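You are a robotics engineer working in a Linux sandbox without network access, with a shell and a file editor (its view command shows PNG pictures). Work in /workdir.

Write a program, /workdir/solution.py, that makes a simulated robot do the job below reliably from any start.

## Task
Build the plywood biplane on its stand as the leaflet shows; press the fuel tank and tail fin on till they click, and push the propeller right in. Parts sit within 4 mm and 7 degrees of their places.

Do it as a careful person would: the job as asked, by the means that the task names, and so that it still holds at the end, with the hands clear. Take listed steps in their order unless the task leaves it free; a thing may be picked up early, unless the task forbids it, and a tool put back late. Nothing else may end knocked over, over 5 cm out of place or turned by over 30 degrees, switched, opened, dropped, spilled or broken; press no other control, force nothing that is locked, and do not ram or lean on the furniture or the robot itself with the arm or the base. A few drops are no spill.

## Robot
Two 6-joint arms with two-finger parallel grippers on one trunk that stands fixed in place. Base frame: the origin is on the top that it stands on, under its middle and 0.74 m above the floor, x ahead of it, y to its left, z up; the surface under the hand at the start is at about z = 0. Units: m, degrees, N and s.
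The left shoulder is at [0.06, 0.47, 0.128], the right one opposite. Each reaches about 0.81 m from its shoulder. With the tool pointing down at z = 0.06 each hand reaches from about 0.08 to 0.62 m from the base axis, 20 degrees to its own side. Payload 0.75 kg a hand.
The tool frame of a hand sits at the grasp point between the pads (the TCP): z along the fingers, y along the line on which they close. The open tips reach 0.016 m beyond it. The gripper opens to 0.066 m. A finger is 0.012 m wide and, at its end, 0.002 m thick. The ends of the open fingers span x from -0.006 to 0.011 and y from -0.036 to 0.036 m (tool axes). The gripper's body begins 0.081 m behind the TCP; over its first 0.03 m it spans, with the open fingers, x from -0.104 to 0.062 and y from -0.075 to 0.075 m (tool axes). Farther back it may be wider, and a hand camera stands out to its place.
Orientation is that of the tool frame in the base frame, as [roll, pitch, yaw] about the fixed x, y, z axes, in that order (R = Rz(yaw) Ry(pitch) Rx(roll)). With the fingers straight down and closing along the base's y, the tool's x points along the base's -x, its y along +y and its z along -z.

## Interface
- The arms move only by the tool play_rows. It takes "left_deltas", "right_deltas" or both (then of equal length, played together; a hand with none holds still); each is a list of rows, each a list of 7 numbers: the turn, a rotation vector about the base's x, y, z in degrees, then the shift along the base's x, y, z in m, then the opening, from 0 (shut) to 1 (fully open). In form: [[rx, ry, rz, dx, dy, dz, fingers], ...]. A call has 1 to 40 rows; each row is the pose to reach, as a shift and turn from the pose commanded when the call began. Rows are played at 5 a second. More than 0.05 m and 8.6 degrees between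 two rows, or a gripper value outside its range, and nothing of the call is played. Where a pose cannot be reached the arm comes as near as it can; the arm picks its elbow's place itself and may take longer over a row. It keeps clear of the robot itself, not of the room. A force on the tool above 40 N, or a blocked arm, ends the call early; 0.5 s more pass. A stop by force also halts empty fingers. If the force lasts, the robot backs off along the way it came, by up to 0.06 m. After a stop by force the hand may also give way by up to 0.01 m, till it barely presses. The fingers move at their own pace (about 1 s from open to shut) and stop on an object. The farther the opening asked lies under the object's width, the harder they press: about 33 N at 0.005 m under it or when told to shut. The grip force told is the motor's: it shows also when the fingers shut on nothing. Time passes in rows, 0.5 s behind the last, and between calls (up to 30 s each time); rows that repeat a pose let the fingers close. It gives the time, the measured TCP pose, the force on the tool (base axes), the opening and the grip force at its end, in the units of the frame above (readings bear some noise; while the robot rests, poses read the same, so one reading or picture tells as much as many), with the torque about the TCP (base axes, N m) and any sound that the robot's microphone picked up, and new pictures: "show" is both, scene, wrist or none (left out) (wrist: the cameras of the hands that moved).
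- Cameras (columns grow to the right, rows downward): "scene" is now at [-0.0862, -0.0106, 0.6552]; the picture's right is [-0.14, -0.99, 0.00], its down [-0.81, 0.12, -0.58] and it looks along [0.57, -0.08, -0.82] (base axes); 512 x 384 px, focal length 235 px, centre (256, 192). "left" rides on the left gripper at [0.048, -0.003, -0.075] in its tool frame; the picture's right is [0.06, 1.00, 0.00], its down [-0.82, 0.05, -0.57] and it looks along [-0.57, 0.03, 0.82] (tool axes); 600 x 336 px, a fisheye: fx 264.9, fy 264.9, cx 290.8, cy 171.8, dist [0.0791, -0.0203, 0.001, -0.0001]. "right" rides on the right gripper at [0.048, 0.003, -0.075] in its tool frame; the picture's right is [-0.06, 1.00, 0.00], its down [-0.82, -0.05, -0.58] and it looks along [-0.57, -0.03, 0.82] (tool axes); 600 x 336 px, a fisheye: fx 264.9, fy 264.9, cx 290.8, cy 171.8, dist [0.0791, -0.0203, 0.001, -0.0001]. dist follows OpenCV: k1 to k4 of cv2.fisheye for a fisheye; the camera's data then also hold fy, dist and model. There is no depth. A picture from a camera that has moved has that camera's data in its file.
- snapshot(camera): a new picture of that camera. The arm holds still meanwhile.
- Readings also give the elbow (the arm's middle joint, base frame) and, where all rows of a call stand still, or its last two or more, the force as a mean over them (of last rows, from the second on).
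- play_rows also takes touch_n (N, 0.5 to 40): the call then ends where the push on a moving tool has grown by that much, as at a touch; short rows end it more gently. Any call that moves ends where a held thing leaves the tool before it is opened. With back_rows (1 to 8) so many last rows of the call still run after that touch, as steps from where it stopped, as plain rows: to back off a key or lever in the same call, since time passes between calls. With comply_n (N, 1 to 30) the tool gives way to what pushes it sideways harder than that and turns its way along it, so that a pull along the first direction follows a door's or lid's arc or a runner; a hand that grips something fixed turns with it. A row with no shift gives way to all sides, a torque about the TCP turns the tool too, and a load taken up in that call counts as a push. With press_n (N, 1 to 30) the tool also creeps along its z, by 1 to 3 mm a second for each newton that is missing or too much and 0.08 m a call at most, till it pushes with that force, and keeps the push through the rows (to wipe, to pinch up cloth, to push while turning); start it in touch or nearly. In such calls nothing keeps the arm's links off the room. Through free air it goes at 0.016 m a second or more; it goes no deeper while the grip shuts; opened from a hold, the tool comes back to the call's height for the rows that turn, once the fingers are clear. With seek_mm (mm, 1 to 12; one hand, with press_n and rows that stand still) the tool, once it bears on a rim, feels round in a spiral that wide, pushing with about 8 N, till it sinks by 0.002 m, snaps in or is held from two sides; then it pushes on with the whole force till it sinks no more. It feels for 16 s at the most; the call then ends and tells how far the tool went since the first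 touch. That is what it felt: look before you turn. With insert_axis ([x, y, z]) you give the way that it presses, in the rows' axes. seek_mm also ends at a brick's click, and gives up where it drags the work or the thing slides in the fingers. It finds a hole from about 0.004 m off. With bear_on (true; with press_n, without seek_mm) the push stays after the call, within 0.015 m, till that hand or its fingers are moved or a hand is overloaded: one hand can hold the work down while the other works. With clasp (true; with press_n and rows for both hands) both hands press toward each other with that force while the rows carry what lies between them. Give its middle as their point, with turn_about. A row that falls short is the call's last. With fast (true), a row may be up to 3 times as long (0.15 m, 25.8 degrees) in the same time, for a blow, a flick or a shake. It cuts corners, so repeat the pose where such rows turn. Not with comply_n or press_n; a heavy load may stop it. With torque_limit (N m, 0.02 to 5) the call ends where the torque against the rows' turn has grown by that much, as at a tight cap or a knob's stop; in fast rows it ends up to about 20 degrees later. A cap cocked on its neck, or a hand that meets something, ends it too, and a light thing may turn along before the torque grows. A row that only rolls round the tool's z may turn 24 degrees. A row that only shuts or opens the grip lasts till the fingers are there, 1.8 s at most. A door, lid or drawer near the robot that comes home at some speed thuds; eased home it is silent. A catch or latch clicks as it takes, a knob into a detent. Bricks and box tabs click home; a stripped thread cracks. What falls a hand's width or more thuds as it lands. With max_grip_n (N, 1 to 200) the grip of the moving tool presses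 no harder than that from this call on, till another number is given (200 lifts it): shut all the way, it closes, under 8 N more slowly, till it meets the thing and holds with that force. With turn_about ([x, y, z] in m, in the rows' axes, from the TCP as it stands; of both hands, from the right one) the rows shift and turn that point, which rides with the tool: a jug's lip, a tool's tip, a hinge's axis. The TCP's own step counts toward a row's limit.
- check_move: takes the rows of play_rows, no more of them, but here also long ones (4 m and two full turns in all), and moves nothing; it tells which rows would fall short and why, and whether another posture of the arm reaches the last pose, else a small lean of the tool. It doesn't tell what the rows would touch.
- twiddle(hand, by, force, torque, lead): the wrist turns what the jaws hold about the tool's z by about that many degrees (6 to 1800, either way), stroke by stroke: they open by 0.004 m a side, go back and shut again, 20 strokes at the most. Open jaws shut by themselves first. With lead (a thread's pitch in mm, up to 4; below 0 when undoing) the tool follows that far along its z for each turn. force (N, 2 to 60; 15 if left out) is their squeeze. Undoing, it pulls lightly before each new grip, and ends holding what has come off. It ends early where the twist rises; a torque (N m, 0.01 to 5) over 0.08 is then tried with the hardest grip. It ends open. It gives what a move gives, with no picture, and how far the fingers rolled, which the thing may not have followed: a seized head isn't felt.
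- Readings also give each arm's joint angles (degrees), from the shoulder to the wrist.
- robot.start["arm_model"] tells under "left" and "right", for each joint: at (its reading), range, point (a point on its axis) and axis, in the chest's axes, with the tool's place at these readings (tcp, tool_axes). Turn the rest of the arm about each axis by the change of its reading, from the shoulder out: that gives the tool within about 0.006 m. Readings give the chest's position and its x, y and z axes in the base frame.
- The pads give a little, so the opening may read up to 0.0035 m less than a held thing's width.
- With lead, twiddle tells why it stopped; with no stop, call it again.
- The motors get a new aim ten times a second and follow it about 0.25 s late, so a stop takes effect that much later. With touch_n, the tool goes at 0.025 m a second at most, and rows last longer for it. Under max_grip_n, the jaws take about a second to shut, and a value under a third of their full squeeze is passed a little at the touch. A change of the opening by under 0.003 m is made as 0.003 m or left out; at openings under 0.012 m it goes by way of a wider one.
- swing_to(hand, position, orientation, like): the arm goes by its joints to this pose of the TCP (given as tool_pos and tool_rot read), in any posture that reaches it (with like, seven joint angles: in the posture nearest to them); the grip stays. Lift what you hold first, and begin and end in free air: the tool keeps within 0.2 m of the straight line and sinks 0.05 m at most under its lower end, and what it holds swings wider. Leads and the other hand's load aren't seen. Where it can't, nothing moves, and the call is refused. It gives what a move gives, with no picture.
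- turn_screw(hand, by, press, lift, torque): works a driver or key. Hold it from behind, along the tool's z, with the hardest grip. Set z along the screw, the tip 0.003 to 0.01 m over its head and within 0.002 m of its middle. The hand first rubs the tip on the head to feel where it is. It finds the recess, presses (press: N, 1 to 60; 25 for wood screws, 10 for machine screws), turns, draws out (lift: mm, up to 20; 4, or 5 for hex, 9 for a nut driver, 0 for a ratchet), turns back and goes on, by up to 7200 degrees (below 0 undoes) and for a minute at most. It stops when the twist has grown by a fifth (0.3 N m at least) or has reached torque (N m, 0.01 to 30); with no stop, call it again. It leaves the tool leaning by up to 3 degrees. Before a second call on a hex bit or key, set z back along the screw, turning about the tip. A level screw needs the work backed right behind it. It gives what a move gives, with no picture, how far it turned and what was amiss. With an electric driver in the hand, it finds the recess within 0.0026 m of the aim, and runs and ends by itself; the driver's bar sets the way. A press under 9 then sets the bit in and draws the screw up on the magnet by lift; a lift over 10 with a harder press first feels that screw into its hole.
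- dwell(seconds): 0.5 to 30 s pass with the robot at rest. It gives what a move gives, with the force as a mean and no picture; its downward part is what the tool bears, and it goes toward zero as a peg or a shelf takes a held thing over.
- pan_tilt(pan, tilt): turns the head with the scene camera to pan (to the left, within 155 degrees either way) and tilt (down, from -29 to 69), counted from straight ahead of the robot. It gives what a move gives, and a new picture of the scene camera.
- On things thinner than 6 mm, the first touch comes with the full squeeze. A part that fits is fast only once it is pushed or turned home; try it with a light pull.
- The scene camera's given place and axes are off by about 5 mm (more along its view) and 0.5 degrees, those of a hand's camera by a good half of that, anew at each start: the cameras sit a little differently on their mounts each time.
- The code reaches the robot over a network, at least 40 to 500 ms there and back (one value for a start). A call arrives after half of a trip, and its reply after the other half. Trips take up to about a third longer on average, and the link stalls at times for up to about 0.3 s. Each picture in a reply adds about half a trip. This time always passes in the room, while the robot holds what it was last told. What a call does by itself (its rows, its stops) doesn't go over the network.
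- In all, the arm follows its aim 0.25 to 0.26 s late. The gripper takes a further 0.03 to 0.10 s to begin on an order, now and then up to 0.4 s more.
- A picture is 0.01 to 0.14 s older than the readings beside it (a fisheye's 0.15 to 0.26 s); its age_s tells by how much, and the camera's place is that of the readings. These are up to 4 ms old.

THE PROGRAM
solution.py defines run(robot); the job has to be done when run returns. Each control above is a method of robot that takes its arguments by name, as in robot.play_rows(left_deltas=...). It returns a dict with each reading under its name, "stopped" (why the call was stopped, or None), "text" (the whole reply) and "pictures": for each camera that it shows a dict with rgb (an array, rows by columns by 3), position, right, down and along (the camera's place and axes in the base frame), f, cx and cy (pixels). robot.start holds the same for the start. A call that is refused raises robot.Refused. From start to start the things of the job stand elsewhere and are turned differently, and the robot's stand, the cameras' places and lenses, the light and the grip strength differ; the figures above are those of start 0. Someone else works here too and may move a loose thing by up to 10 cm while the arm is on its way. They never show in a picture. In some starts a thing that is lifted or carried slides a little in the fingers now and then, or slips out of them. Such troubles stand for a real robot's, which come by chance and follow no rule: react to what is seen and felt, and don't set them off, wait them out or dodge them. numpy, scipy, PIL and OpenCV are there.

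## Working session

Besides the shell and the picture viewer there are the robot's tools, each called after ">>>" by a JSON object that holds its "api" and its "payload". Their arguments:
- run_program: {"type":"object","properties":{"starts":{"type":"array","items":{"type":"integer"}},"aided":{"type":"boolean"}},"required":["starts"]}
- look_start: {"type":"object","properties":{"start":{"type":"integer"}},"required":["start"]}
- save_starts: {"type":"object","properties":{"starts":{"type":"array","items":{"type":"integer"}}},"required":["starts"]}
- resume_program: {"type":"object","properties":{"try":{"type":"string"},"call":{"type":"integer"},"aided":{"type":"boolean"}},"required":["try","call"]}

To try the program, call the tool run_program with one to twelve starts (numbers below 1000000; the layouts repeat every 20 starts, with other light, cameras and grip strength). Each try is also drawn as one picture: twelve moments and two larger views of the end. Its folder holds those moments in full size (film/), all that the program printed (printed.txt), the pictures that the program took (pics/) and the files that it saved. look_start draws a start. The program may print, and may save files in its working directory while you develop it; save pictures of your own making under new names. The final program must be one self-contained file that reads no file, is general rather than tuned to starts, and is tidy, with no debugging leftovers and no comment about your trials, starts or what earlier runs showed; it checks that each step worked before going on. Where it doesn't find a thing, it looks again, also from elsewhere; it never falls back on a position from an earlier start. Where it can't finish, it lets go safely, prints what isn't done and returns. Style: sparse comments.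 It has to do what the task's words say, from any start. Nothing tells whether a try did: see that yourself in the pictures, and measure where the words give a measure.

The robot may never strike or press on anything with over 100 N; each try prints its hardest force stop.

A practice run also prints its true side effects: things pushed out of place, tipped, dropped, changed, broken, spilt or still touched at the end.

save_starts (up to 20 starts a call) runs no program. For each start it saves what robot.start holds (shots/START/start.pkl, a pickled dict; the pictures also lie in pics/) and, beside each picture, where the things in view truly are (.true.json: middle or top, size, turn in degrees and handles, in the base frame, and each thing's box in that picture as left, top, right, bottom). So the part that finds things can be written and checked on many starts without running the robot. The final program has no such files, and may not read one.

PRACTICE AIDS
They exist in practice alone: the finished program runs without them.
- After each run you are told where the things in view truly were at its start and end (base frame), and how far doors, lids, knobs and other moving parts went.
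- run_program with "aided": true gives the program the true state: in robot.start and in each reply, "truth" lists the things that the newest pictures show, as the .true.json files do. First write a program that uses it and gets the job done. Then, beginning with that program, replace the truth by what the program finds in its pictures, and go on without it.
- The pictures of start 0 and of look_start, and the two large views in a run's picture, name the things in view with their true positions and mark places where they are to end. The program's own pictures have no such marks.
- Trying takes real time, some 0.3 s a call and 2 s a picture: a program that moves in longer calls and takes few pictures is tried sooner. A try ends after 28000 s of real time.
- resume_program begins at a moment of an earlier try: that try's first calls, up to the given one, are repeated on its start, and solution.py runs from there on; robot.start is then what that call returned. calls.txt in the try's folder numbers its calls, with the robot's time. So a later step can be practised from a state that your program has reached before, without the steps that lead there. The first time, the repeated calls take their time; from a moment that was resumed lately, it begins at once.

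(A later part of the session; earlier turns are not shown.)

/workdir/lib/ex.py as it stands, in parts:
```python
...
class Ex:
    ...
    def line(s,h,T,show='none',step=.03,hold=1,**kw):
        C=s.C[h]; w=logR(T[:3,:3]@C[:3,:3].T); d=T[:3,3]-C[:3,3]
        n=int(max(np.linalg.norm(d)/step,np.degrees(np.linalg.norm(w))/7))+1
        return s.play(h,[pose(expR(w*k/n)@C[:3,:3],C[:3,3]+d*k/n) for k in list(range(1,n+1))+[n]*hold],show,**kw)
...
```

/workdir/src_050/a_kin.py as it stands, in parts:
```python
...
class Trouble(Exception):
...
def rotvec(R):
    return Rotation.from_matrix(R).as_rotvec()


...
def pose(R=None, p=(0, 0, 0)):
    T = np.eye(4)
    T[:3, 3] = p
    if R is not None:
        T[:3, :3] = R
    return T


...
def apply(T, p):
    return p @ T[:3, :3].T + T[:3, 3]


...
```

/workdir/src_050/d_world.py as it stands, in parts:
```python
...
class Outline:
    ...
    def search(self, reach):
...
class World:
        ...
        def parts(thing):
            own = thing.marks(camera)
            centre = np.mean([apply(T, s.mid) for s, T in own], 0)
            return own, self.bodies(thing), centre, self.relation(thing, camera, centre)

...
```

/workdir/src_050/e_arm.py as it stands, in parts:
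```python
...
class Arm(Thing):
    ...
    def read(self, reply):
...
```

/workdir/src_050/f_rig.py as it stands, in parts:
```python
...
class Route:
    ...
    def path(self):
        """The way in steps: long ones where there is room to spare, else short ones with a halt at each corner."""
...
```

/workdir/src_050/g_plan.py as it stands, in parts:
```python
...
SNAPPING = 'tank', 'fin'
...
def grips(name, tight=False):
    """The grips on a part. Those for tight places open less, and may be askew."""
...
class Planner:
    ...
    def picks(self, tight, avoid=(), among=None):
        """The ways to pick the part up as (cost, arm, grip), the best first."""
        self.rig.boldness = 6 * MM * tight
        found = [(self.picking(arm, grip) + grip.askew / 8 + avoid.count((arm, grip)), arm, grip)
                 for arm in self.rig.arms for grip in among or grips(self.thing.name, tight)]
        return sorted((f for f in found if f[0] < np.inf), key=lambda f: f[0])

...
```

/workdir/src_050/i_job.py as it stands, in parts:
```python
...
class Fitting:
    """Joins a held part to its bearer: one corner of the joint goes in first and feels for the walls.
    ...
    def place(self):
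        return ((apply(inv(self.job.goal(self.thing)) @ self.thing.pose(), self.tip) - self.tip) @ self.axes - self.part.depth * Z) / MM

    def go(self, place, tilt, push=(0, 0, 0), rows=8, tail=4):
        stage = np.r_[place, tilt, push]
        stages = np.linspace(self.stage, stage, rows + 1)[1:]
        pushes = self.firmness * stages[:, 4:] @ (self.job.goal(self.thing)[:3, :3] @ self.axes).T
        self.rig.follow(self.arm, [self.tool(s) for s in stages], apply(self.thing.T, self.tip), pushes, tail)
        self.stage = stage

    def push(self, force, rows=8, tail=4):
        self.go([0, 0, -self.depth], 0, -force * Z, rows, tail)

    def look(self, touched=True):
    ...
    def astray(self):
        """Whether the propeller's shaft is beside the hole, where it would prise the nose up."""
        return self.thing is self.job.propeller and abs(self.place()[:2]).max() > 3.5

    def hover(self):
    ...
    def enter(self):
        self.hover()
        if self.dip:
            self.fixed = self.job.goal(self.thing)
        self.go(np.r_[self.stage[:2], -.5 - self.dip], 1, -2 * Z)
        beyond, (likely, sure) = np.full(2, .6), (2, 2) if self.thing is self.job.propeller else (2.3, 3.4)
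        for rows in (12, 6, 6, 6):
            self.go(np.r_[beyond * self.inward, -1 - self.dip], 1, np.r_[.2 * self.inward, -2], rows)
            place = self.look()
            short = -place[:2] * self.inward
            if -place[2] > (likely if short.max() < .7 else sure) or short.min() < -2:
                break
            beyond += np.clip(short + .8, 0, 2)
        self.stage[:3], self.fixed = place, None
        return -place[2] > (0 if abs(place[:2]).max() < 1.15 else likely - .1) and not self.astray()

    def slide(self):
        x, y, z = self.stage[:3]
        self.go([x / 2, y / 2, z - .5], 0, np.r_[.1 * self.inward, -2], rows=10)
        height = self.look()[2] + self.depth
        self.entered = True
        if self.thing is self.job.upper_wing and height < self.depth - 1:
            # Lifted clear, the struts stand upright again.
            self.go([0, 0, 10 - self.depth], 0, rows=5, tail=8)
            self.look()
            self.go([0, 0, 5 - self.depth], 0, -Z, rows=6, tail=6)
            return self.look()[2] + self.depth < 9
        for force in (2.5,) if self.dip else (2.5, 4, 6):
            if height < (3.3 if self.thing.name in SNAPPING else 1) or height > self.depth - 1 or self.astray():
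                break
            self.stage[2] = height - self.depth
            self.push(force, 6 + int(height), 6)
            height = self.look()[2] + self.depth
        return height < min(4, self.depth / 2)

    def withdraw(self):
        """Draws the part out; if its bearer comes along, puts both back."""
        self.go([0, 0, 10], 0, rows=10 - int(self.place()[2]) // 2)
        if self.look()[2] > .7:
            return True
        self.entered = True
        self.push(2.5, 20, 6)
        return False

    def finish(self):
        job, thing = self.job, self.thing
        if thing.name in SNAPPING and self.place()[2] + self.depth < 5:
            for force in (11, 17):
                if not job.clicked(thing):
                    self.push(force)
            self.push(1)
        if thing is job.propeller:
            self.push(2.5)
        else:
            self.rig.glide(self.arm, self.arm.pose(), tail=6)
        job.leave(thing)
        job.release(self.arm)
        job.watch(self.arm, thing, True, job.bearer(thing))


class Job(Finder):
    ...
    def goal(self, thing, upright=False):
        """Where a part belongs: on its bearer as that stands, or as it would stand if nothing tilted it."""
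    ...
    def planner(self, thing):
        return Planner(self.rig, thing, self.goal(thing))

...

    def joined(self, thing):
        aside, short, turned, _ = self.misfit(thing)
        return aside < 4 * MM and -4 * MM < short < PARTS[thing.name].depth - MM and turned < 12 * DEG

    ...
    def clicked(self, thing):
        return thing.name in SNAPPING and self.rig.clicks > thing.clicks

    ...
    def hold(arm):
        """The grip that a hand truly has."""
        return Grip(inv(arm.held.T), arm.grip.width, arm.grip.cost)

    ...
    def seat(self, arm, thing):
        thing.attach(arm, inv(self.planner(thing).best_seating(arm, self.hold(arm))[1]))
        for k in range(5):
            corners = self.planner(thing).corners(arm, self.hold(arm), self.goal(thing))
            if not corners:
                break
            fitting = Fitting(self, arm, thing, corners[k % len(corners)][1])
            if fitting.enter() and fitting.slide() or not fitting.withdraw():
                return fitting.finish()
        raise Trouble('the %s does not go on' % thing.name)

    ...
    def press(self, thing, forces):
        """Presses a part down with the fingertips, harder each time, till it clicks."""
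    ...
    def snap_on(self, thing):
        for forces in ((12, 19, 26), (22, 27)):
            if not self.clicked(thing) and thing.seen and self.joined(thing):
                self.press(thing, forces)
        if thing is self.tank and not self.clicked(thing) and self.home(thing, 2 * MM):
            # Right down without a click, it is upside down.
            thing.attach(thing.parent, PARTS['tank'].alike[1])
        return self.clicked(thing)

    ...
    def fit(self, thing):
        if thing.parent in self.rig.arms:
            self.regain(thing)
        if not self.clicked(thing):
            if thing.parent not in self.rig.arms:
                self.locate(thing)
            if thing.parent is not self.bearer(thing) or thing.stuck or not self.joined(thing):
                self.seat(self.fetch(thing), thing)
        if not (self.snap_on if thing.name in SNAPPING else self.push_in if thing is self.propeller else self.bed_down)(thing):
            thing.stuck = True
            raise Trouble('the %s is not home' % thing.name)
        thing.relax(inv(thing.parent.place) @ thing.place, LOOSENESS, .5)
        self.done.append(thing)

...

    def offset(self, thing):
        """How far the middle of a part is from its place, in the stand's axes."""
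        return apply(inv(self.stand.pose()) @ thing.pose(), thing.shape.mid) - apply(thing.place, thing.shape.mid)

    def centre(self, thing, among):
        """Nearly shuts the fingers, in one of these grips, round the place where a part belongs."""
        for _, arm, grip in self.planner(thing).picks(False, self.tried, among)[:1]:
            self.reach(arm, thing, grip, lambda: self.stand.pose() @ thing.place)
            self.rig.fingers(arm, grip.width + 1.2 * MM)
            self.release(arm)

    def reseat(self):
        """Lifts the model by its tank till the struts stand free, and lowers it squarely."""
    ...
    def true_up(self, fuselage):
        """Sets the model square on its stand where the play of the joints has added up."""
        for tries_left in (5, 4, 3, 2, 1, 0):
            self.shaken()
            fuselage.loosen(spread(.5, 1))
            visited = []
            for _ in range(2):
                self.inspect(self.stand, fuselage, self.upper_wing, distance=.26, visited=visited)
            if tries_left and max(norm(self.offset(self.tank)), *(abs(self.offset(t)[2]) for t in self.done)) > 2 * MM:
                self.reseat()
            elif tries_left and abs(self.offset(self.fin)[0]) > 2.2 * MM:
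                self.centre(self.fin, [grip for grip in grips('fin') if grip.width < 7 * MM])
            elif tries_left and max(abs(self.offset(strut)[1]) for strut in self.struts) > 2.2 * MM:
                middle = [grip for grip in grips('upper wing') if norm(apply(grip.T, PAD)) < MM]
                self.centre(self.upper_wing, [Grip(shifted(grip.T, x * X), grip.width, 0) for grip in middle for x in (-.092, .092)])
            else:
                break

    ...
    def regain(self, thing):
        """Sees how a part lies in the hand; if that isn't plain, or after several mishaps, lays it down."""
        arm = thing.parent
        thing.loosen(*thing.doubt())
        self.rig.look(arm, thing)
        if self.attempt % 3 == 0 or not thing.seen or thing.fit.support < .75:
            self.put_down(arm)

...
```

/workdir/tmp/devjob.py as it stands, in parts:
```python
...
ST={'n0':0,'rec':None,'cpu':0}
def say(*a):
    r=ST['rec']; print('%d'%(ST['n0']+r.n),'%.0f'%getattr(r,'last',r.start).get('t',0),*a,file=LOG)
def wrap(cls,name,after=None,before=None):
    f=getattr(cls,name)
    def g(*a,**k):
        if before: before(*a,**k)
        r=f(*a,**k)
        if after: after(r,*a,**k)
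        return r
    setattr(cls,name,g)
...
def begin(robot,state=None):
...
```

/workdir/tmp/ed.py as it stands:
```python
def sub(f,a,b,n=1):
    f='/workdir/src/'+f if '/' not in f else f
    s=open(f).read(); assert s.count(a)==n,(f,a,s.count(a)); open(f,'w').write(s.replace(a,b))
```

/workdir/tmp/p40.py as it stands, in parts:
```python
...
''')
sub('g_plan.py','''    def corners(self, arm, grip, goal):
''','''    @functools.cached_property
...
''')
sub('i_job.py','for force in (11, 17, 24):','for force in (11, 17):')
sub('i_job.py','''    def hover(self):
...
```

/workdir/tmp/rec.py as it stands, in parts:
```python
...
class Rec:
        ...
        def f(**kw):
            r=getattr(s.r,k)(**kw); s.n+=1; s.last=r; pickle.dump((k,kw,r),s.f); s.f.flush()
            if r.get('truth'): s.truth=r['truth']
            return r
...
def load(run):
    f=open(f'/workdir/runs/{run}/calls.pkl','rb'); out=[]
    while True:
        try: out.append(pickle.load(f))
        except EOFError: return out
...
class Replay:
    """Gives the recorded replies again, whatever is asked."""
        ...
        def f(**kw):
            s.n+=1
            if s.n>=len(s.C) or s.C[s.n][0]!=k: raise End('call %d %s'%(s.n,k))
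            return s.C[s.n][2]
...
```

```bash
cd /workdir && sed -n 215,238p src/f_rig.py; cat > tmp/fent.py <<'E'
import glob,re,sys
def nums(s): return [float(x) for x in re.findall(r'-?\d+\.?\d*',s)]
name=sys.argv[1]
for r in sorted(sum((glob.glob('/workdir/runs/%s_*'%a) for a in sys.argv[2:]),[])):
    L=open(r+'/log.txt').read().split('\n'); on=False; out=[]; hov=None
    for l in L:
        if 'took ' in l: on='took '+name in l
        if on and ('DONE' in l or 'TROUBLE' in l): on=False
        m=re.search(r'stage(.*?)seen(.*?)rot',l)
        if on and m:
            s,p=nums(m[1]),nums(m[2])
            if s[2]==4: hov=p[2]
            if s[2]<0 and s[3]==1:
                sx,sy=(1 if s[4]>0 else -1),(1 if s[5]>0 else -1)
                out.append('%s%.1f,%.1f,%.1f'%(('(h%.1f)'%hov if abs(s[0])==.6 and abs(s[1])==.6 else ''),-p[0]*sx,-p[1]*sy,p[2]))
            elif s[2]==10: out.append('W')
    if len(out)>1: print(r[-3:],' '.join(out)[:230])
E
python3 tmp/fent.py fin 046 047 049 051; echo tailplane;  python3 tmp/fent.py tailplane 046 047 049 051; echo tank; python3 tmp/fent.py tank 046 047 049 051
```

```text
            strain = 0 if pushes is None else J @ pushes[i] / STIFFNESS
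            rows.append(self.aim(arm, q, strain + FRICTION * (.7 * moving + (1 - abs(moving)) * shake)))
        self.play(arm, rows)

    def glide(self, arm, T, speed=.025, tail=2):
        start, d = arm.pose(), between(arm.pose(), T)
        n = int(max(norm(d[:3]), norm(d[3:]) * .1) / speed * 5) + 1
        self.follow(arm, [nudged(start, d * (k + 1) / n) for k in range(n)], tail=tail)

    def settle(self, arm, T, tolerance, point=PAD, tries=3):
        """Comes to rest with a point of the tool within the tolerance, if it can."""
        for _ in range(tries):
            self.glide(arm, T, tail=10)
            arm.trim = np.clip(arm.trim + .2 * (ik(arm.side, T) - arm.q - arm.bias), -.6 * DEG, .6 * DEG)
            if norm(apply(arm.pose(), point) - apply(T, point)) < tolerance:
                break

    def room(self, arm, q, obstacles, limit, width=None, load=None, partner=None):
        """The least gap, up to the limit, between an arm with its load and all else."""
        T, balls, width = fk(arm.side, q), limbs(arm.side, q), arm.width if width is None else width
        own = hand(T, width) + ([(load[0], T @ load[1])] if load else [])
        corners = np.vstack([apply(B, s.corners) for s, B in own])
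        far = np.maximum(corners.max(0), balls.max(0) + .045)
        limit = min(limit, corners[:, 2].min(), balls[:, 2].min() - .045, 4 * (self.wall - far[1]), FRONT - far[0])
241 (h5.6)2.3,1.9,-0.8 0.3,-0.3,-3.1
242 (h4.0)1.9,3.4,-0.7 2.1,3.4,-0.3 2.0,3.1,-0.3 1.3,2.0,-0.5 W (h3.3)2.6,3.4,-1.0 1.2,2.5,-0.4 0.2,-0.1,-2.8
245 (h2.6)2.3,1.4,0.3 1.6,1.2,0.7 -0.2,-1.4,-1.1 -0.3,-1.5,-0.7 W (h4.0)3.5,0.0,-0.4 3.2,-0.2,-0.1 2.5,-0.3,-0.1 2.3,-0.2,0.1 W (h4.2)2.3,2.4,-0.2 2.3,2.0,0.5 -0.0,-0.8,-1.8 -0.1,-1.1,-2.4
246 (h2.5)2.2,4.3,-1.3 2.0,4.0,-1.7 -0.3,-0.7,-1.3 -0.3,-0.6,-4.6
250 (h2.2)1.4,1.1,-0.7 -0.2,-0.4,-3.7
255 (h1.6)2.9,2.2,-0.8 2.9,2.3,-1.1 -0.2,-0.5,-4.1
256 (h3.3)0.5,-0.4,-1.3 -0.2,-0.0,-4.1
259 (h2.6)2.1,1.6,0.3 -0.3,-0.8,-2.1 -0.2,-0.8,-2.8
243 (h3.2)0.6,2.6,0.1 0.4,2.1,0.4 0.2,1.8,0.8 -0.1,-1.5,-0.9 W (h1.8)0.2,0.3,-4.0
247 (h2.6)2.1,2.8,-1.1 -0.5,0.1,-3.6
251 (h2.4)1.5,1.7,-0.7 -0.8,-0.2,-2.1 -0.6,-0.1,-2.6
252 (h3.9)2.2,3.0,-0.8 1.4,2.5,-0.2 -0.6,-0.3,-1.8 -0.8,-0.4,-2.5
254 (h2.9)0.5,2.9,-1.0 -0.7,-0.4,-2.3
260 (h5.2)0.8,1.9,-1.2 -0.2,-0.6,-3.7
266 (h4.8)-0.1,3.2,-0.9 -0.0,2.1,-0.9 0.0,-0.4,-3.7
275 (h4.0)2.5,3.0,-0.5 2.6,2.7,-0.2 0.1,-0.3,-2.6
280 (h3.7)1.0,-0.9,-0.9 -0.2,-0.7,-3.6
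282 (h1.4)2.2,2.8,-0.1 2.0,2.5,0.0 1.8,2.4,-0.3 -0.4,-0.3,-1.6
285 (h3.4)2.9,2.8,0.7 2.7,2.7,0.9 -0.3,-1.1,-0.2 -0.0,-1.3,-0.5 W (h3.7)2.9,2.2,0.2 2.9,1.9,-0.5 -0.2,-0.0,-4.4
291 (h2.1)3.0,2.3,-0.6 1.7,0.5,-0.6 -0.6,-0.4,-1.9 -0.7,-0.5,-2.2
292 (h4.9)1.9,2.3,0.0 1.4,0.5,0.7 0.1,-0.5,0.0 -0.8,-0.2,-1.8
299 (h3.5)1.4,0.1,-0.3 -0.1,-0.6,-3.2
303 (h0.8)1.9,3.1,-0.6 1.8,3.0,-0.4 1.7,2.8,-0.8 -0.2,-0.9,-2.8
304 (h5.8)0.6,-0.1,-1.6 -0.2,-0.2,-3.9
307 (h3.8)-0.3,1.3,-2.2 -0.2,-0.2,-4.0
312 (h2.9)1.5,3.5,-0.6 -0.8,-0.2,-1.8 -0.7,-0.3,-2.0 -0.6,-0.3,-1.8
313 (h5.6)1.7,3.0,-1.2 1.4,2.6,-1.2 1.1,0.2,-1.0 0.1,-1.2,-0.9 W (h4.3)1.4,3.0,-1.2 1.0,0.1,-1.0 1.1,0.2,-1.0 -0.7,-0.9,-1.0
316 (h4.5)2.3,0.5,-0.8 -0.3,0.2,-3.1
317 (h2.5)0.3,1.0,-1.4 -0.8,-0.3,-2.9
319 (h1.3)2.8,3.2,0.0 2.6,2.5,-0.1 1.8,2.0,0.3 0.7,1.7,-0.7 W (h0.0)0.6,2.5,-1.2 1.2,2.4,-0.9 0.1,0.2,-2.2 -0.1,0.1,-3.6
321 (h4.7)3.5,3.1,-1.1 3.0,1.8,-1.6 2.2,0.7,-1.3 0.1,-0.5,-3.8
tailplane
242 (h0.9)2.7,2.0,-0.7 -0.1,-0.4,-3.9
244 (h3.6)1.8,1.6,-1.1 -0.3,-0.4,-3.2
246 (h3.9)2.1,3.1,-1.7 -0.6,-0.4,-5.6
248 (h4.4)0.6,0.6,-1.9 0.0,-0.2,-4.5
250 (h4.1)-0.5,0.9,-2.9 -0.3,-0.4,-5.4
253 (h4.8)2.6,2.9,-2.1 -0.5,-0.5,-5.2
259 (h4.8)2.2,2.9,-1.3 0.0,-0.3,-4.7
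251 (h3.0)2.6,2.9,-2.7 1.7,1.0,-2.4 -0.7,-0.4,-4.7
252 (h2.3)2.4,1.8,-1.7 -0.4,-0.4,-2.2 -0.2,-0.4,-5.3
254 (h3.1)0.0,0.8,-2.6 -0.0,-0.5,-5.0
258 (h4.8)1.9,3.0,-1.8 -0.5,-1.0,-0.6 -0.0,-0.4,-4.0
268 (h0.6)1.9,1.0,-1.1 -0.2,-0.4,-5.2
275 (h3.4)0.3,0.6,-1.3 -0.1,-0.3,-4.8
279 (h3.9)0.6,-0.4,-1.0 -0.2,-0.3,-4.5
280 (h2.2)1.6,0.1,-1.5 1.0,-0.5,-1.7 -0.4,-0.5,-5.9
285 (h5.4)1.6,3.3,-0.6 -1.9,1.0,-0.1 -4.0,-3.3,-2.0 W (h3.7)1.8,1.2,-1.2 0.6,1.7,-0.8 0.5,1.8,-0.6 0.2,1.7,-0.4 W (h4.5)3.1,2.5,-2.0 3.4,1.8,-2.0 3.4,-0.0,-2.3 3.4,-0.6,-2.3 W (h4.8)2.6,2.3,-2.8 2.8,2.6,-3.1 2.7,2.8,-2.9 1.1,1.4,-2.8
289 (h3.8)2.1,2.5,-2.4 -0.0,0.5,-5.3
291 (h3.3)2.7,2.1,-2.2 -0.2,-0.4,-5.9
294 (h3.7)2.7,0.4,-1.1 2.1,-0.5,-1.8 1.6,-0.8,-1.5 1.4,-1.1,-1.3 W (h2.1)2.4,0.6,-0.7 1.5,-1.3,-0.5 -0.6,-0.4,-2.6
299 (h4.6)1.5,2.3,-1.0 -0.1,-0.7,-0.7 -0.0,-0.3,-4.3
303 (h2.1)-0.6,1.9,-1.2 -0.4,-0.4,-4.3
304 (h4.2)1.9,2.5,-1.7 1.1,1.6,-1.8 -0.4,-0.5,-4.7
308 (h4.1)1.6,1.3,-1.2 -0.1,-0.4,-4.7
310 (h3.9)0.7,0.9,-1.9 -0.9,-2.1,-4.8
312 (h2.8)2.9,2.2,-1.5 1.3,-0.6,-1.4 -0.1,-0.5,-5.5
313 (h2.2)2.1,1.0,-1.3 0.0,-0.5,-3.0
315 (h3.0)1.8,0.2,-1.2 -0.1,-0.4,-4.2
317 (h4.3)0.8,0.1,-2.0 -0.5,-0.4,-5.2
319 (h2.0)1.9,2.6,-1.1 -0.6,-0.4,-5.9
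321 (h5.4)-0.0,0.0,-1.4 -0.1,-0.3,-4.5
tank
242 (h4.0)-0.2,2.9,-1.6 -0.1,2.0,-1.5 -0.1,-0.5,-1.0 -0.2,-0.3,-3.2
244 (h2.5)0.9,2.0,-1.8 0.7,1.9,-2.0 0.1,-0.3,-3.7
245 (h3.0)2.1,1.4,-0.9 -5.2,-2.2,1.4 W (h3.6)2.3,3.0,-0.8 2.4,2.9,-0.9 -0.7,-0.9,-1.9 -0.5,-0.9,-3.0
248 (h4.0)0.0,1.7,-1.7 -0.0,1.8,-1.6 0.2,1.3,-0.8 -0.0,1.2,-0.9 W (h2.8)1.2,3.3,-2.5 -1.6,-1.2,-1.9 -1.7,-1.1,0.4 -1.7,-1.0,0.6 W (h0.8)2.4,3.4,-1.3 2.4,3.5,-1.3 -0.5,-0.4,-0.4 0.1,-0.1,-3.5
249 (h6.3)2.2,1.3,-1.0 -0.8,-0.4,-0.4 -0.8,-0.4,-0.3 -0.9,-0.2,-0.2 W (h-0.1)-0.1,0.4,-3.6
250 (h3.7)2.8,2.5,-0.6 -0.8,-0.5,0.1 -0.9,-0.5,-0.1 -1.5,-0.5,0.3 W (h5.6)2.2,3.5,-1.0 2.2,3.6,-1.2 2.0,3.4,-1.0 -0.7,-0.3,-2.4
253 (h2.0)1.8,3.4,-1.6 1.2,3.2,-1.6 -0.7,2.4,-1.9 -0.7,-0.4,-3.4
255 (h2.9)0.1,2.2,-1.5 -0.0,2.2,-1.6 0.1,-0.3,-3.6
256 (h4.1)-0.5,-0.4,-0.2 -0.6,0.2,-3.1
259 (h3.5)3.2,1.9,-1.2 1.9,0.3,-1.2 0.0,-0.3,-3.7
251 (h3.5)0.3,-0.7,-0.6 -0.4,-0.1,-3.9
254 (h3.7)3.3,3.0,-1.2 3.3,3.2,-1.2 2.4,2.6,-1.3 0.4,-1.2,0.5 W (h4.2)3.2,1.7,-0.4 3.8,0.1,0.3 -0.9,-1.4,3.2 -4.7,-5.6,2.6 W (h3.3)3.6,2.8,-0.9 3.5,2.9,-1.3 -0.3,0.7,-4.5
257 (h3.1)1.9,2.4,-1.0 -0.3,-0.7,-0.4 -0.4,-0.7,-2.7
258 (h3.1)3.4,0.5,-0.6 3.3,0.5,-0.6 2.5,0.4,-0.6 -1.0,0.2,-3.0
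266 (h2.4)3.1,4.9,-1.8 -0.6,-0.3,-0.6 -0.3,-0.3,-3.9
268 (h4.2)2.7,2.6,-1.2 -0.6,-0.3,-0.2 -0.6,-0.2,-0.2 -0.8,-0.2,-0.1 (h4.3)0.1,2.9,-1.8 0.3,-0.2,-3.9
275 (h2.2)2.7,3.3,-1.7 0.3,2.8,-1.8 -0.5,-0.3,-3.3
280 (h4.0)2.1,2.2,-0.9 2.0,2.0,-0.9 -0.5,-0.6,-3.4
282 (h3.4)3.7,3.1,-1.4 3.4,3.0,-1.4 -0.1,-0.2,-2.1
285 (h5.1)4.4,2.2,-1.7 -1.3,-0.8,-0.2 -1.4,-0.8,-0.2 -1.4,-0.9,-0.2 W (h-1.2)2.4,2.6,-1.2 0.3,-0.3,-4.3
286 (h4.2)2.5,0.9,-1.1 2.5,0.9,-1.2 1.6,0.4,-1.4 -0.2,-0.2,-3.9
289 (h2.4)1.9,3.3,-0.9 1.9,3.4,-0.9 1.9,3.2,-1.2 1.9,3.2,-1.1 W (h2.0)2.8,1.6,-1.1 -0.9,-0.2,-3.3
291 (h3.5)3.2,3.3,-1.3 3.1,3.2,-1.4 2.5,2.8,-1.5 0.6,-0.3,-3.7 (h3.2)2.2,3.5,-0.8 2.2,3.5,-1.0 -0.4,-0.7,-3.0
292 (h1.0)0.3,-0.2,-1.8 0.2,-0.1,-3.5
298 (h4.2)1.5,2.4,-0.9 1.7,2.3,-0.7 -0.4,-0.9,-2.5
303 (h1.9)2.2,2.4,-1.3 0.0,-0.2,-3.2
304 (h5.2)-0.0,2.4,-1.7 -0.0,-0.4,-4.0
307 (h3.4)3.3,2.1,-1.0 -0.5,-0.1,-3.2
308 (h3.0)2.6,3.1,-0.8 2.1,2.5,-0.7 1.0,2.0,-0.6 -0.3,-0.8,-2.7
310 (h3.0)2.0,2.9,-1.1 -0.5,-0.5,-0.0 -0.8,-0.5,0.0 -1.1,-0.5,-0.1
312 (h1.4)2.0,2.9,-1.1 0.3,-0.3,-3.5
315 (h4.1)3.2,2.8,-1.5 0.7,2.0,-1.6 -1.5,-0.2,-4.3
317 (h2.7)3.4,1.4,-1.1 3.3,1.5,-1.4 -0.3,-0.6,-3.1
319 (h0.1)2.1,3.0,-1.3 2.0,2.9,-1.6 2.1,2.8,-1.6 -0.0,-0.4,-3.8
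320 (h2.2)1.8,1.8,-1.1 -0.5,-0.2,-1.0 -0.5,-0.4,-3.7
321 (h3.9)0.3,2.1,-1.4 -0.3,0.2,-3.6
```

```bash
cd /workdir && cat > tmp/hreg.py <<'E'
import glob,re,sys,numpy as np,collections
def nums(s): return [float(x) for x in re.findall(r'-?\d+\.?\d*',s)]
D=collections.defaultdict(list)
for r in sorted(sum((glob.glob('/workdir/runs/%s_*'%a) for a in sys.argv[1:]),[])):
    cur=None
    for l in open(r+'/log.txt'):
        m=re.search(r'took (\D+?) w',l)
        if m: name=m[1]
        m=re.search(r'stage(.*?)seen(.*?)rot',l)
        if not m: continue
        s,p=nums(m[1]),nums(m[2])
        if s[2]==14 and s[3]==1: h14=p[2]-14
        elif s[2]==4 and s[3]==1: h=p[2]-4; cur=None
        elif s[2]<0 and s[3]==1:
            if cur is None: cur=dict(h=h,h14=h14,n=0,ok=False,stuck=0); D[name].append(cur)
            sx,sy=(1 if s[4]>0 else -1),(1 if s[5]>0 else -1)
            cur['n']+=1; cur['z']=p[2]; cur['stuck']+=max(-p[0]*sx,-p[1]*sy)>1.5
        elif cur and s[3]==0 and s[2]<0 and len(s)==7: cur['ok']=True
for name,L in D.items():
    h=np.array([c['h'] for c in L]); z=np.array([c['z'] for c in L]); ok=np.array([c['ok'] for c in L]); st=np.array([c['stuck'] for c in L]); n=np.array([c['n'] for c in L]); h14=np.array([c['h14'] for c in L])
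    g=ok&(z<-1.5)
    print('%-14s N %3d ok %.2f h %.1f±%.1f  z~h slope %.2f r %.2f | stuck~h r %.2f | n~h r %.2f | h~h14 r %.2f | by h<-1.5,mid,>1: stuck'%(name,len(L),ok.mean(),h.mean(),h.std(),np.polyfit(h[g],z[g],1)[0],np.corrcoef(h[g],z[g])[0,1],np.corrcoef(h,st)[0,1],np.corrcoef(h,n)[0,1],np.corrcoef(h,h14)[0,1]),
      [round(float(st[k].mean()),1) if k.any() else None for k in (h<-1.5,(h>=-1.5)&(h<=1),h>1)],'ok',[round(float(ok[k].mean()),2) if k.any() else None for k in (h<-1.5,(h>=-1.5)&(h<=1),h>1)])
E
python3 tmp/hreg.py 040 041 042 043 046 047 049 051; grep -n "^STIFF\|^FRICTION\|^SAG\|^OFFSET\|^YIELD\|^PLAY" src/*.py; ls runs | cut -c1-3 | uniq -c | tail -16 | tr '\n' ' '
```

```text
src/e_arm.py:4:OFFSET = np.array([.8, .5, .5, 1.2, 1., 4.]) * DEG
src/e_arm.py:5:YIELD = np.array([.001, .06, .08, .4, .4, .001]) * DEG
src/e_arm.py:6:PLAY = np.array([.08, .07, .1, .2, .2, .3]) * DEG
src/f_rig.py:5:SAG = np.array([0, -.1, -.15, -.5, -.39, 0]) * DEG
src/f_rig.py:7:FRICTION = np.array([.3, .6, .5, .25, .25, .35]) * DEG
src/f_rig.py:8:STIFFNESS = np.array([43, 170, 170, 40, 30, 11])
     12 036      12 037      12 038       1 039      12 040       1 041      12 042       1 043       1 044       1 045      12 046      12 047       1 048      12 049       1 050      12 051 Traceback (most recent call last):
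  File "/workdir/tmp/hreg.py", line 22, in <module>
    print('%-14s N %3d ok %.2f h %.1f±%.1f  z~h slope %.2f r %.2f | stuck~h r %.2f | n~h r %.2f | h~h14 r %.2f | by h<-1.5,mid,>1: stuck'%(name,len(L),ok.mean(),h.mean(),h.std(),np.polyfit(h[g],z[g],1)[0],np.corrcoef(h[g],z[g])[0,1],np.corrcoef(h,st)[0,1],np.corrcoef(h,n)[0,1],np.corrcoef(h,h14)[0,1]),
                                                                                                                                                                                  ~~~~~~~~~~^^^^^^^^^^^^^
    raise TypeError("expected non-empty vector for x")
TypeError: expected non-empty vector for x
```

```bash
cd /workdir && sed -i 's/elif cur and s\[3\]==0 and s\[2\]<0 and len(s)==7/elif cur and s[3]==0 and s[2]<0/; s/    g=ok&(z<-1.5)/    g=ok\&(z<-1.5)\n    if g.sum()<3: print(name,len(L)); continue/' tmp/hreg.py && python3 tmp/hreg.py 040 042 046 047 049 051 | cut -c1-230; grep -m2 "stage" runs/051_start319/log.txt | cut -c1-150;  grep -m3 "took" runs/051_start319/log.txt | cut -c1-150
```

```text
undercarriage  N  72 ok 1.00 h -0.7±1.1  z~h slope -0.04 r -0.08 | stuck~h r 0.14 | n~h r -0.03 | h~h14 r 0.13 | by h<-1.5,mid,>1: stuck [0.0, 0.0, 0.0] ok [1.0, 1.0, 1.0]
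lower          N  89 ok 0.87 h -1.0±1.5  z~h slope 0.06 r 0.08 | stuck~h r 0.03 | n~h r -0.10 | h~h14 r -0.25 | by h<-1.5,mid,>1: stuck [0.1, 0.2, 0.2] ok [0.76, 0.91, 1.0]
fuselage       N  71 ok 1.00 h -1.1±1.0  z~h slope -0.09 r -0.13 | stuck~h r -0.02 | n~h r 0.01 | h~h14 r 0.14 | by h<-1.5,mid,>1: stuck [0.5, 0.7, 0.8] ok [1.0, 1.0, 1.0]
strut          N 168 ok 0.91 h -0.9±1.5  z~h slope 0.25 r 0.31 | stuck~h r 0.03 | n~h r 0.02 | h~h14 r 0.45 | by h<-1.5,mid,>1: stuck [0.1, 0.2, 0.4] ok [0.93, 0.91, 0.88]
upper          N  81 ok 0.96 h -1.5±1.4  z~h slope -0.06 r -0.07 | stuck~h r -0.07 | n~h r -0.11 | h~h14 r 0.51 | by h<-1.5,mid,>1: stuck [0.6, 0.6, None] ok [0.92, 1.0, None]
tank           N  86 ok 0.88 h -0.8±1.4  z~h slope 0.02 r 0.07 | stuck~h r 0.08 | n~h r 0.19 | h~h14 r 0.37 | by h<-1.5,mid,>1: stuck [1.1, 1.3, 1.3] ok [0.95, 0.86, 0.83]
tailplane      N  78 ok 0.94 h -0.6±1.3  z~h slope -0.08 r -0.11 | stuck~h r 0.14 | n~h r 0.18 | h~h14 r 0.24 | by h<-1.5,mid,>1: stuck [0.5, 0.8, 0.4] ok [0.94, 0.94, 0.86]
fin            N  83 ok 0.92 h -0.7±1.3  z~h slope -0.09 r -0.15 | stuck~h r 0.01 | n~h r 0.00 | h~h14 r 0.40 | by h<-1.5,mid,>1: stuck [1.0, 1.1, 1.2] ok [0.95, 0.91, 0.89]
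propeller      N  89 ok 0.84 h 0.1±0.8  z~h slope 0.01 r 0.01 | stuck~h r -0.19 | n~h r 0.04 | h~h14 r 0.32 | by h<-1.5,mid,>1: stuck [0.3, 0.2, 0.0] ok [0.33, 0.87, 0.8]
65 0    stage [ 2.6  2.6 14.   1.   0.   0.   0. ] read [ 3.1 -0.1 36.6] seen [ 3.1 -1.5 36.8] rot [-0.9 -0.3 -0.3] S [274.9 -45.8]
67 0    stage [ 2.6  2.6 14.   1.   0.   0.   0. ] read [ 3.2  2.7 14.3] seen [ 3.1  2.1 14.5] rot [-0.1 -0.2 -0.1] S [275.  -45.8]
61 163  took undercarriage w 4.7 [ 0.   0.3  0.3 -0.   0.1  0.1]
91 233  took lower wing w 41.0 [ 0.5  0.1 -0.4 -0.1 -0.1  0.1]
113 292  took lower wing w 41.0 [-0.1 -0.   2.6  0.1  0.1  0.2]
```

```bash
cd /workdir && export OMP_NUM_THREADS=1 && cat > tmp/rel2.py <<'E'
# rel2.py RUN K: the fuselage's displacement at each look of a fitting
import sys,os; sys.path[:0]=['/workdir/tmp']; d='/tmp/w/%s_%s'%(sys.argv[1],sys.argv[2]); os.makedirs(d,exist_ok=True); os.chdir(d)
from devjob import *
run,K=sys.argv[1],int(sys.argv[2])
R=Replay(run); job=begin(R,'%s/state_%s.pkl'%(run,K)); R.n=ST['n0']; out=[]
def show(r,f,*x,**k):
    S=inv(job.stand.pose()); F=S@job.fuselage.pose(); s=f.stage
    kind='H' if s[2]>3 and s[3]==1 else 'F' if s[3]==1 else 'W' if s[2]==10 else 'P'
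    out.append((kind,*(rotvec(F[:3,:3])/DEG),*((apply(F,[0,.068,.02])-apply(job.fuselage.place,[0,.068,.02]))*1e3),((apply(F,[0,-.029,0])-apply(job.fuselage.place,[0,-.029,0]))*1e3)[2]))
wrap(Fitting,'look',show)
for x in job.rig.arms: x.adrift=False
job.parts[K].clicks=job.rig.clicks
try: job.fit(job.parts[K])
except BaseException as e: pass
pickle.dump(out,open('/workdir/tmp/rel/%s_%d.pkl'%(run,K),'wb'))
E
mkdir -p tmp/rel; for r in $(ls runs | grep -E '^(049|051)_'); do for k in 6 7 8 9; do [ -f runs/$r/state_$k.pkl ] && echo $r $k; done; done > tmp/rel/jobs; wc -l tmp/rel/jobs; cat tmp/rel/jobs | xargs -P2 -L1 timeout 300 python3 tmp/rel2.py > tmp/rel/out.txt 2>&1; ls tmp/rel | wc -l
```

```text
91 tmp/rel/jobs
93
```

```bash
cd /workdir && python3 - <<'E'
import glob,pickle,numpy as np
for K,name in zip((6,7,8,9),('tank','tailplane','fin','prop')):
    rows=[]
    for f in sorted(glob.glob('tmp/rel/*_%d.pkl'%K)):
        o=pickle.load(open(f,'rb'))
        if not o: continue
        k=np.array([x[0] for x in o]); a=np.array([x[1:] for x in o]); 
        if not (k=='F').any(): continue
        F=a[k=='F']; last=a[-1]
        rows.append((f[-9:-6],len(F),abs(F[:,1]).max(),abs(F[:,3]).max(),F[:,6].max(),abs(last[1]),abs(last[3]),last[6]))
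    A=np.array([r[1:] for r in rows]); print(name,len(rows),'feel roll/tail/lift, last roll/tail/lift: median',np.median(A[:,1:],0).round(1),'p85',np.percentile(A[:,1:],85,0).round(1))
    for r in rows:
        if r[2]>4 or r[3]>5 or r[4]>2.5 or r[5]>4 or r[6]>5 or r[7]>2.5: print('   ',r[0],r[1],np.round(r[2:],1))
E
```

```text
Traceback (most recent call last):
  File "<stdin>", line 11, in <module>
IndexError: too many indices for array: array is 1-dimensional, but 2 were indexed
```

```bash
cd /workdir && export OMP_NUM_THREADS=1; head -5 tmp/rel/out.txt; python3 -c "
import glob,pickle
print([(f[-12:-4],len(pickle.load(open(f,'rb')))) for f in sorted(glob.glob('tmp/rel/*.pkl'))][:30])"; sed -i 's/except BaseException as e: pass/except (End,Trouble) as e: pass/' tmp/rel2.py; time python3 tmp/rel2.py 051_start307 8 2>&1 | tail -5; grep -n "class Replay" -A14 tmp/*.py | cut -c1-200 | head -24
```

```text
[('art280_6', 0), ('art280_7', 9), ('art280_8', 0), ('art280_9', 15), ('art282_6', 0), ('art282_7', 6), ('art282_8', 9), ('art282_9', 6), ('art285_6', 0), ('art285_7', 29), ('art285_8', 16), ('art285_9', 7), ('art286_6', 0), ('art286_7', 6), ('art286_8', 7), ('art286_9', 8), ('art289_6', 0), ('art289_7', 7), ('art289_8', 6), ('art289_9', 9), ('art291_6', 0), ('art291_7', 7), ('art291_8', 8), ('art291_9', 9), ('art292_6', 0), ('art292_7', 6), ('art292_8', 9), ('art292_9', 6), ('art294_6', 0), ('art294_7', 15)]
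tmp/rec.py:18:class Replay:
tmp/rec.py-19-    """Gives the recorded replies again, whatever is asked."""
tmp/rec.py-20-    class Refused(Exception): pass
tmp/rec.py-21-    def __init__(s,run): s.C=load(run); s.start=s.C[0][2]; s.n=0
tmp/rec.py-22-    def __getattr__(s,k):
tmp/rec.py-23-        def f(**kw):
tmp/rec.py-24-            s.n+=1
tmp/rec.py-25-            if s.n>=len(s.C) or s.C[s.n][0]!=k: raise End('call %d %s'%(s.n,k))
tmp/rec.py-26-            return s.C[s.n][2]
tmp/rec.py-27-        return f
real	0m6.952s
user	0m6.530s
sys	0m0.198s
```

```bash
cd /workdir && export OMP_NUM_THREADS=1; sed -i 's/^try: job.fit(job.parts\[K\])/try:\n    for s in job.struts*(K==6): job.persist(job.audit,s)\n    job.fit(job.parts[K])/' tmp/rel2.py; grep ' 6$' tmp/rel/jobs | xargs -P2 -L1 timeout 300 python3 tmp/rel2.py > tmp/rel/out.txt 2>&1; cat > tmp/rel3.py <<'E'
import glob,pickle,numpy as np
for K,name in zip((6,7,8,9),('tank','tailplane','fin','prop')):
    rows=[]
    for f in sorted(glob.glob('tmp/rel/*_%d.pkl'%K)):
        o=pickle.load(open(f,'rb'))
        if not o: continue
        k=np.array([x[0] for x in o]); a=np.array([x[1:] for x in o]); 
        if not (k=='F').any(): continue
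        F=a[k=='F']; last=a[-1]
        rows.append((f[-9:-6],len(F),abs(F[:,1]).max(),abs(F[:,3]).max(),F[:,6].max(),abs(last[1]),abs(last[3]),last[6],k,a))
    A=np.array([r[1:8] for r in rows]); print(name,len(rows),'feel roll/tail/lift, last roll/tail/lift: median',np.median(A[:,1:],0).round(1),'p85',np.percentile(A[:,1:],85,0).round(1))
    for r in rows:
        if r[2]>4.5 or r[3]>5.5 or r[4]>2.5 or r[5]>4.5 or r[6]>5.5 or r[7]>2.5: print('   ',r[0],' '.join('%s%.0f/%.0f/%.0f'%(k,a[1],a[3],a[6]) for k,a in zip(r[8],r[9]) if k!='H')[:200])
E
python3 tmp/rel3.py
```

```text
tank 20 feel roll/tail/lift, last roll/tail/lift: median [4.1 1.9 0.6 0.4 0.7 0.3] p85 [6.7 5.2 1.3 2.9 2.2 0.6]
    282 F1/1/0 F4/4/1 F6/5/1
    285 F-3/-1/0 F-5/-3/1 F-6/-3/1 F-7/-3/1 W-1/-0/0 F-1/-0/-0 F-2/-2/-0 P-0/-1/0 P0/-0/0
    289 F1/2/0 F2/3/0 F5/4/1 F7/6/1 W0/0/0 F3/1/0 F4/3/1 P6/5/1 P-0/0/0
    291 F1/1/0 F2/3/-0 F5/4/1 F4/5/1 P3/5/2
    298 F-2/-2/0 F-4/-4/0 F-5/-5/0 P-5/-5/1 P-0/-1/0
    308 F-2/-1/0 F-3/-3/0 F-6/-5/1 F-6/-5/1 P-5/-4/1 P-1/-1/0
    310 F3/1/1 F4/2/1 F6/3/1 F8/4/2 P2/-1/1 P-0/-0/0
    315 F2/-1/0 F5/0/1 F6/2/2 P7/2/2 P1/-3/0
    317 F-2/-2/-0 F-6/-4/1 F-8/-6/1 P-7/-6/2 P1/-0/1
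    319 F0/-1/0 F2/-0/1 F5/0/1 F6/2/1 P6/2/1
tailplane 23 feel roll/tail/lift, last roll/tail/lift: median [0.4 2.2 0.4 0.2 1.4 0.2] p85 [2.1 4.5 0.9 0.5 4.2 0.4]
    285 F1/1/0 F2/2/0 F0/2/0 W0/3/0 F1/4/0 F1/4/1 F1/4/2 F1/4/2 W0/2/0 F0/1/-0 F-2/-2/0 F-5/-6/2 F-7/-9/3 P-7/-8/2 W-0/-4/0 F-2/-6/1 F-4/-9/3 F-5/-10/4 F-5/-9/4 P-6/-8/4
    294 F0/-1/-0 F-0/-2/1 F-1/-5/1 F-3/-10/2 W-0/-2/-0 F-1/-4/-0 F-3/-5/-0 F-3/-6/0 P-3/-5/1 P0/-1/-0
    299 F-2/-2/0 F-0/-4/0 F-1/-6/0 P0/-3/1 P0/-1/0
fin 21 feel roll/tail/lift, last roll/tail/lift: median [0.7 3.5 0.1 0.3 2.9 0.2] p85 [5.5 7.3 1.7 1.7 5.8 0.9]
    285 F3/3/0 F5/5/1 F4/6/1 F6/8/2 W4/8/1 F5/8/1 F4/9/1 F3/9/2 P2/6/1 P0/5/0
    291 F1/-1/0 F2/1/1 F4/4/1 F7/7/2 P7/8/2
    292 F0/0/0 F0/2/0 F2/2/1 F2/4/3 P2/4/2 P-0/3/1
    303 F2/1/1 F4/3/1 F7/6/2 F8/9/3 P5/6/2
    315 F-1/-5/0 P-2/-7/1
    319 F1/1/1 F6/5/1 F9/8/3 F13/11/5 W7/10/4 F8/9/3 F8/11/3 F7/15/4 F7/16/5 P6/16/5 P4/16/4
    321 F0/2/0 F-1/-1/1 F-2/-4/1 F-2/-6/1 P-1/-4/0
prop 22 feel roll/tail/lift, last roll/tail/lift: median [0.4 2.1 0.3 0.2 1.8 0.4] p85 [1.  3.  1.2 0.5 2.8 0.8]
    280 F-0/1/0 W-0/0/0 F0/0/1 F0/-1/3 P1/-1/2 P-0/-2/1
    304 F0/1/0 F0/-1/1 W-0/-1/1 F-0/-2/1 F1/-2/2 F3/-1/5 F3/-0/9 W-2/-1/3 F-3/-1/4 F-5/-2/5 F-7/-2/8 F-9/-2/12 P-7/-3/12 P-9/-10/15 P-8/-16/16 P-7/-20/17
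```

```bash
cd /workdir/tmp && export OMP_NUM_THREADS=1 && python3 - <<'E'
from ed import *
J='i_job.py'
sub(J,'''    def push(self, force, rows=8, tail=4):
        self.go([0, 0, -self.depth], 0, -force * Z, rows, tail)
''','''    def line(self):
        """The x and y along which the part slides. Seen from above, the shaft may seem too high or low while it is in its hole."""
        return self.place()[:2] * (self.thing is self.job.propeller)

    def drift(self):
        """How far the bearer has already given way in the direction in which the corner feels."""
        nominal = inv(self.job.goal(self.thing)) @ self.job.stand.pose() @ self.thing.place
        return (self.tip - apply(nominal, self.tip)) @ self.axes[:, :2] @ self.inward / MM

    def push(self, force, rows=8, tail=4):
        self.go(np.r_[self.line(), -self.depth], 0, -force * Z, rows, tail)
''',1)
sub(J,'''        """Whether the propeller's shaft is beside the hole, where it would prise the nose up."""
        return self.thing is self.job.propeller and abs(self.place()[:2]).max() > 3.5
''','''        """Whether the propeller's shaft is beside the hole, or is prising the nose up."""
        return self.thing is self.job.propeller and (abs(self.place()[:2]).max() > 5 or self.job.askew())
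''',1)
sub(J,"else sure) or short.min() < -2:","else sure) or short.min() < -2 or self.job.askew():",1)
sub(J,'''        x, y, z = self.stage[:3]
        self.go([x / 2, y / 2, z - .5], 0, np.r_[.1 * self.inward, -2], rows=10)
''','''        self.go(np.r_[(self.stage[:2] + self.line()) / 2, self.stage[2] - .5], 0, np.r_[.1 * self.inward, -2], rows=10)
''',1)
sub(J,"        return height < min(4, self.depth / 2)\n","        return height < (10 if self.thing is self.job.propeller else min(4, self.depth / 2))\n",1)
sub(J,"self.go([0, 0, 10], 0, rows=10 - int(self.place()[2]) // 2)","self.go(np.r_[self.line(), 10], 0, rows=10 - int(self.place()[2]) // 2)",1)
sub(J,"if thing.name in SNAPPING and self.place()[2] + self.depth < 5:","if thing.name in SNAPPING and self.place()[2] + self.depth < 5 and not job.askew():",1)
sub(J,'''    def offset(self, thing):
        """How far the middle of a part is from its place, in the stand's axes."""
        return apply(inv(self.stand.pose()) @ thing.pose(), thing.shape.mid) - apply(thing.place, thing.shape.mid)

''','',1)
sub(J,'''    def joined(self, thing):
''','''    def offset(self, thing, point=None):
        """How far a point of a part, its middle if none is given, is from its place, in the stand's axes."""
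        point = thing.shape.mid if point is None else point
        return apply(inv(self.stand.pose()) @ thing.pose(), point) - apply(thing.place, point)

    def askew(self):
        """Whether the fuselage is lifted in its joint, or its tail swung to the edge of the post."""
        tail, joint = self.offset(self.fuselage, np.array([(0, 68, 20), (0, -29, 0)]) * MM)
        return self.tank in self.done and (abs(tail[0]) > 7.5 * MM or joint[2] > 3.3 * MM)

    def joined(self, thing):
''',1)
sub(J,'''        for k in range(5):
            corners = self.planner(thing).corners(arm, self.hold(arm), self.goal(thing))
            if not corners:
                break
            fitting = Fitting(self, arm, thing, corners[k % len(corners)][1])
''','''        used = []
        for _ in range(5):
            corners = self.planner(thing).corners(arm, self.hold(arm), self.goal(thing))
            if not corners or self.askew():
                break
            fittings = [(cost + 20 * used.count(tuple(corner)), Fitting(self, arm, thing, corner)) for cost, corner in corners]
            fitting = min(fittings, key=lambda f: f[0] + max(f[1].drift() - 2.5, 0))[1]
            used.append(tuple(fitting.corner))
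''',1)
sub(J,'''            if not self.clicked(thing) and thing.seen and self.joined(thing):
                self.press(thing, forces)
''','''            if not self.clicked(thing) and thing.seen and self.joined(thing):
                if self.askew():
                    raise Trouble('the model is askew')
                self.press(thing, forces)
''',1)
sub(J,'''            self.regain(thing)
        if not self.clicked(thing):
''','''            self.regain(thing)
        if self.askew():
            self.true_up(self.fuselage)
        if not self.clicked(thing):
''',1)
sub(J,'''            if tries_left and max(norm(self.offset(self.tank)), *(abs(self.offset(t)[2]) for t in self.done)) > 2 * MM:
                self.reseat()
            elif tries_left and abs(self.offset(self.fin)[0]) > 2.2 * MM:
                self.centre(self.fin, [grip for grip in grips('fin') if grip.width < 7 * MM])
            elif tries_left and max(abs''','''            if tries_left and (self.askew() or max(norm(self.offset(self.tank)), *(abs(self.offset(t)[2]) for t in self.done)) > 2 * MM):
                self.reseat()
            elif not tries_left or self.fin not in self.done:
                break
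            elif abs(self.offset(self.fin)[0]) > 2.2 * MM:
                self.centre(self.fin, [grip for grip in grips('fin') if grip.width < 7 * MM])
            elif max(abs''',1)
sub('g_plan.py',"                 for arm in self.rig.arms for grip in among or grips(self.thing.name, tight)]","                 for arm in self.rig.arms if arm.held in (None, self.thing) for grip in among or grips(self.thing.name, tight)]",1)
E
cd /workdir && sed -n 238,254p src/f_rig.py; grep -n "def park" -A12 src/f_rig.py | head -30; cat >> tmp/devjob.py <<'E'
def _sw(s):
    t,j=s.offset(s.fuselage,np.array([(0,68,20),(0,-29,0)])*MM); return 'tail %.1f lift %.1f'%(t[0]*1e3,j[2]*1e3)
wrap(Job,'askew',lambda r,s:r and say(' > askew',_sw(s)))
wrap(Job,'true_up',before=lambda s,t:len(s.done)<10 and say(' > true_up',len(s.done)))
wrap(Fitting,'look',lambda r,s,*a,**k:len(s.job.done)>6 and say('      sway',_sw(s.job)))
E
timeout 500 python3 tmp/fake.py 7 | tail -3
```

```text
bash: exit: : numeric argument required
```

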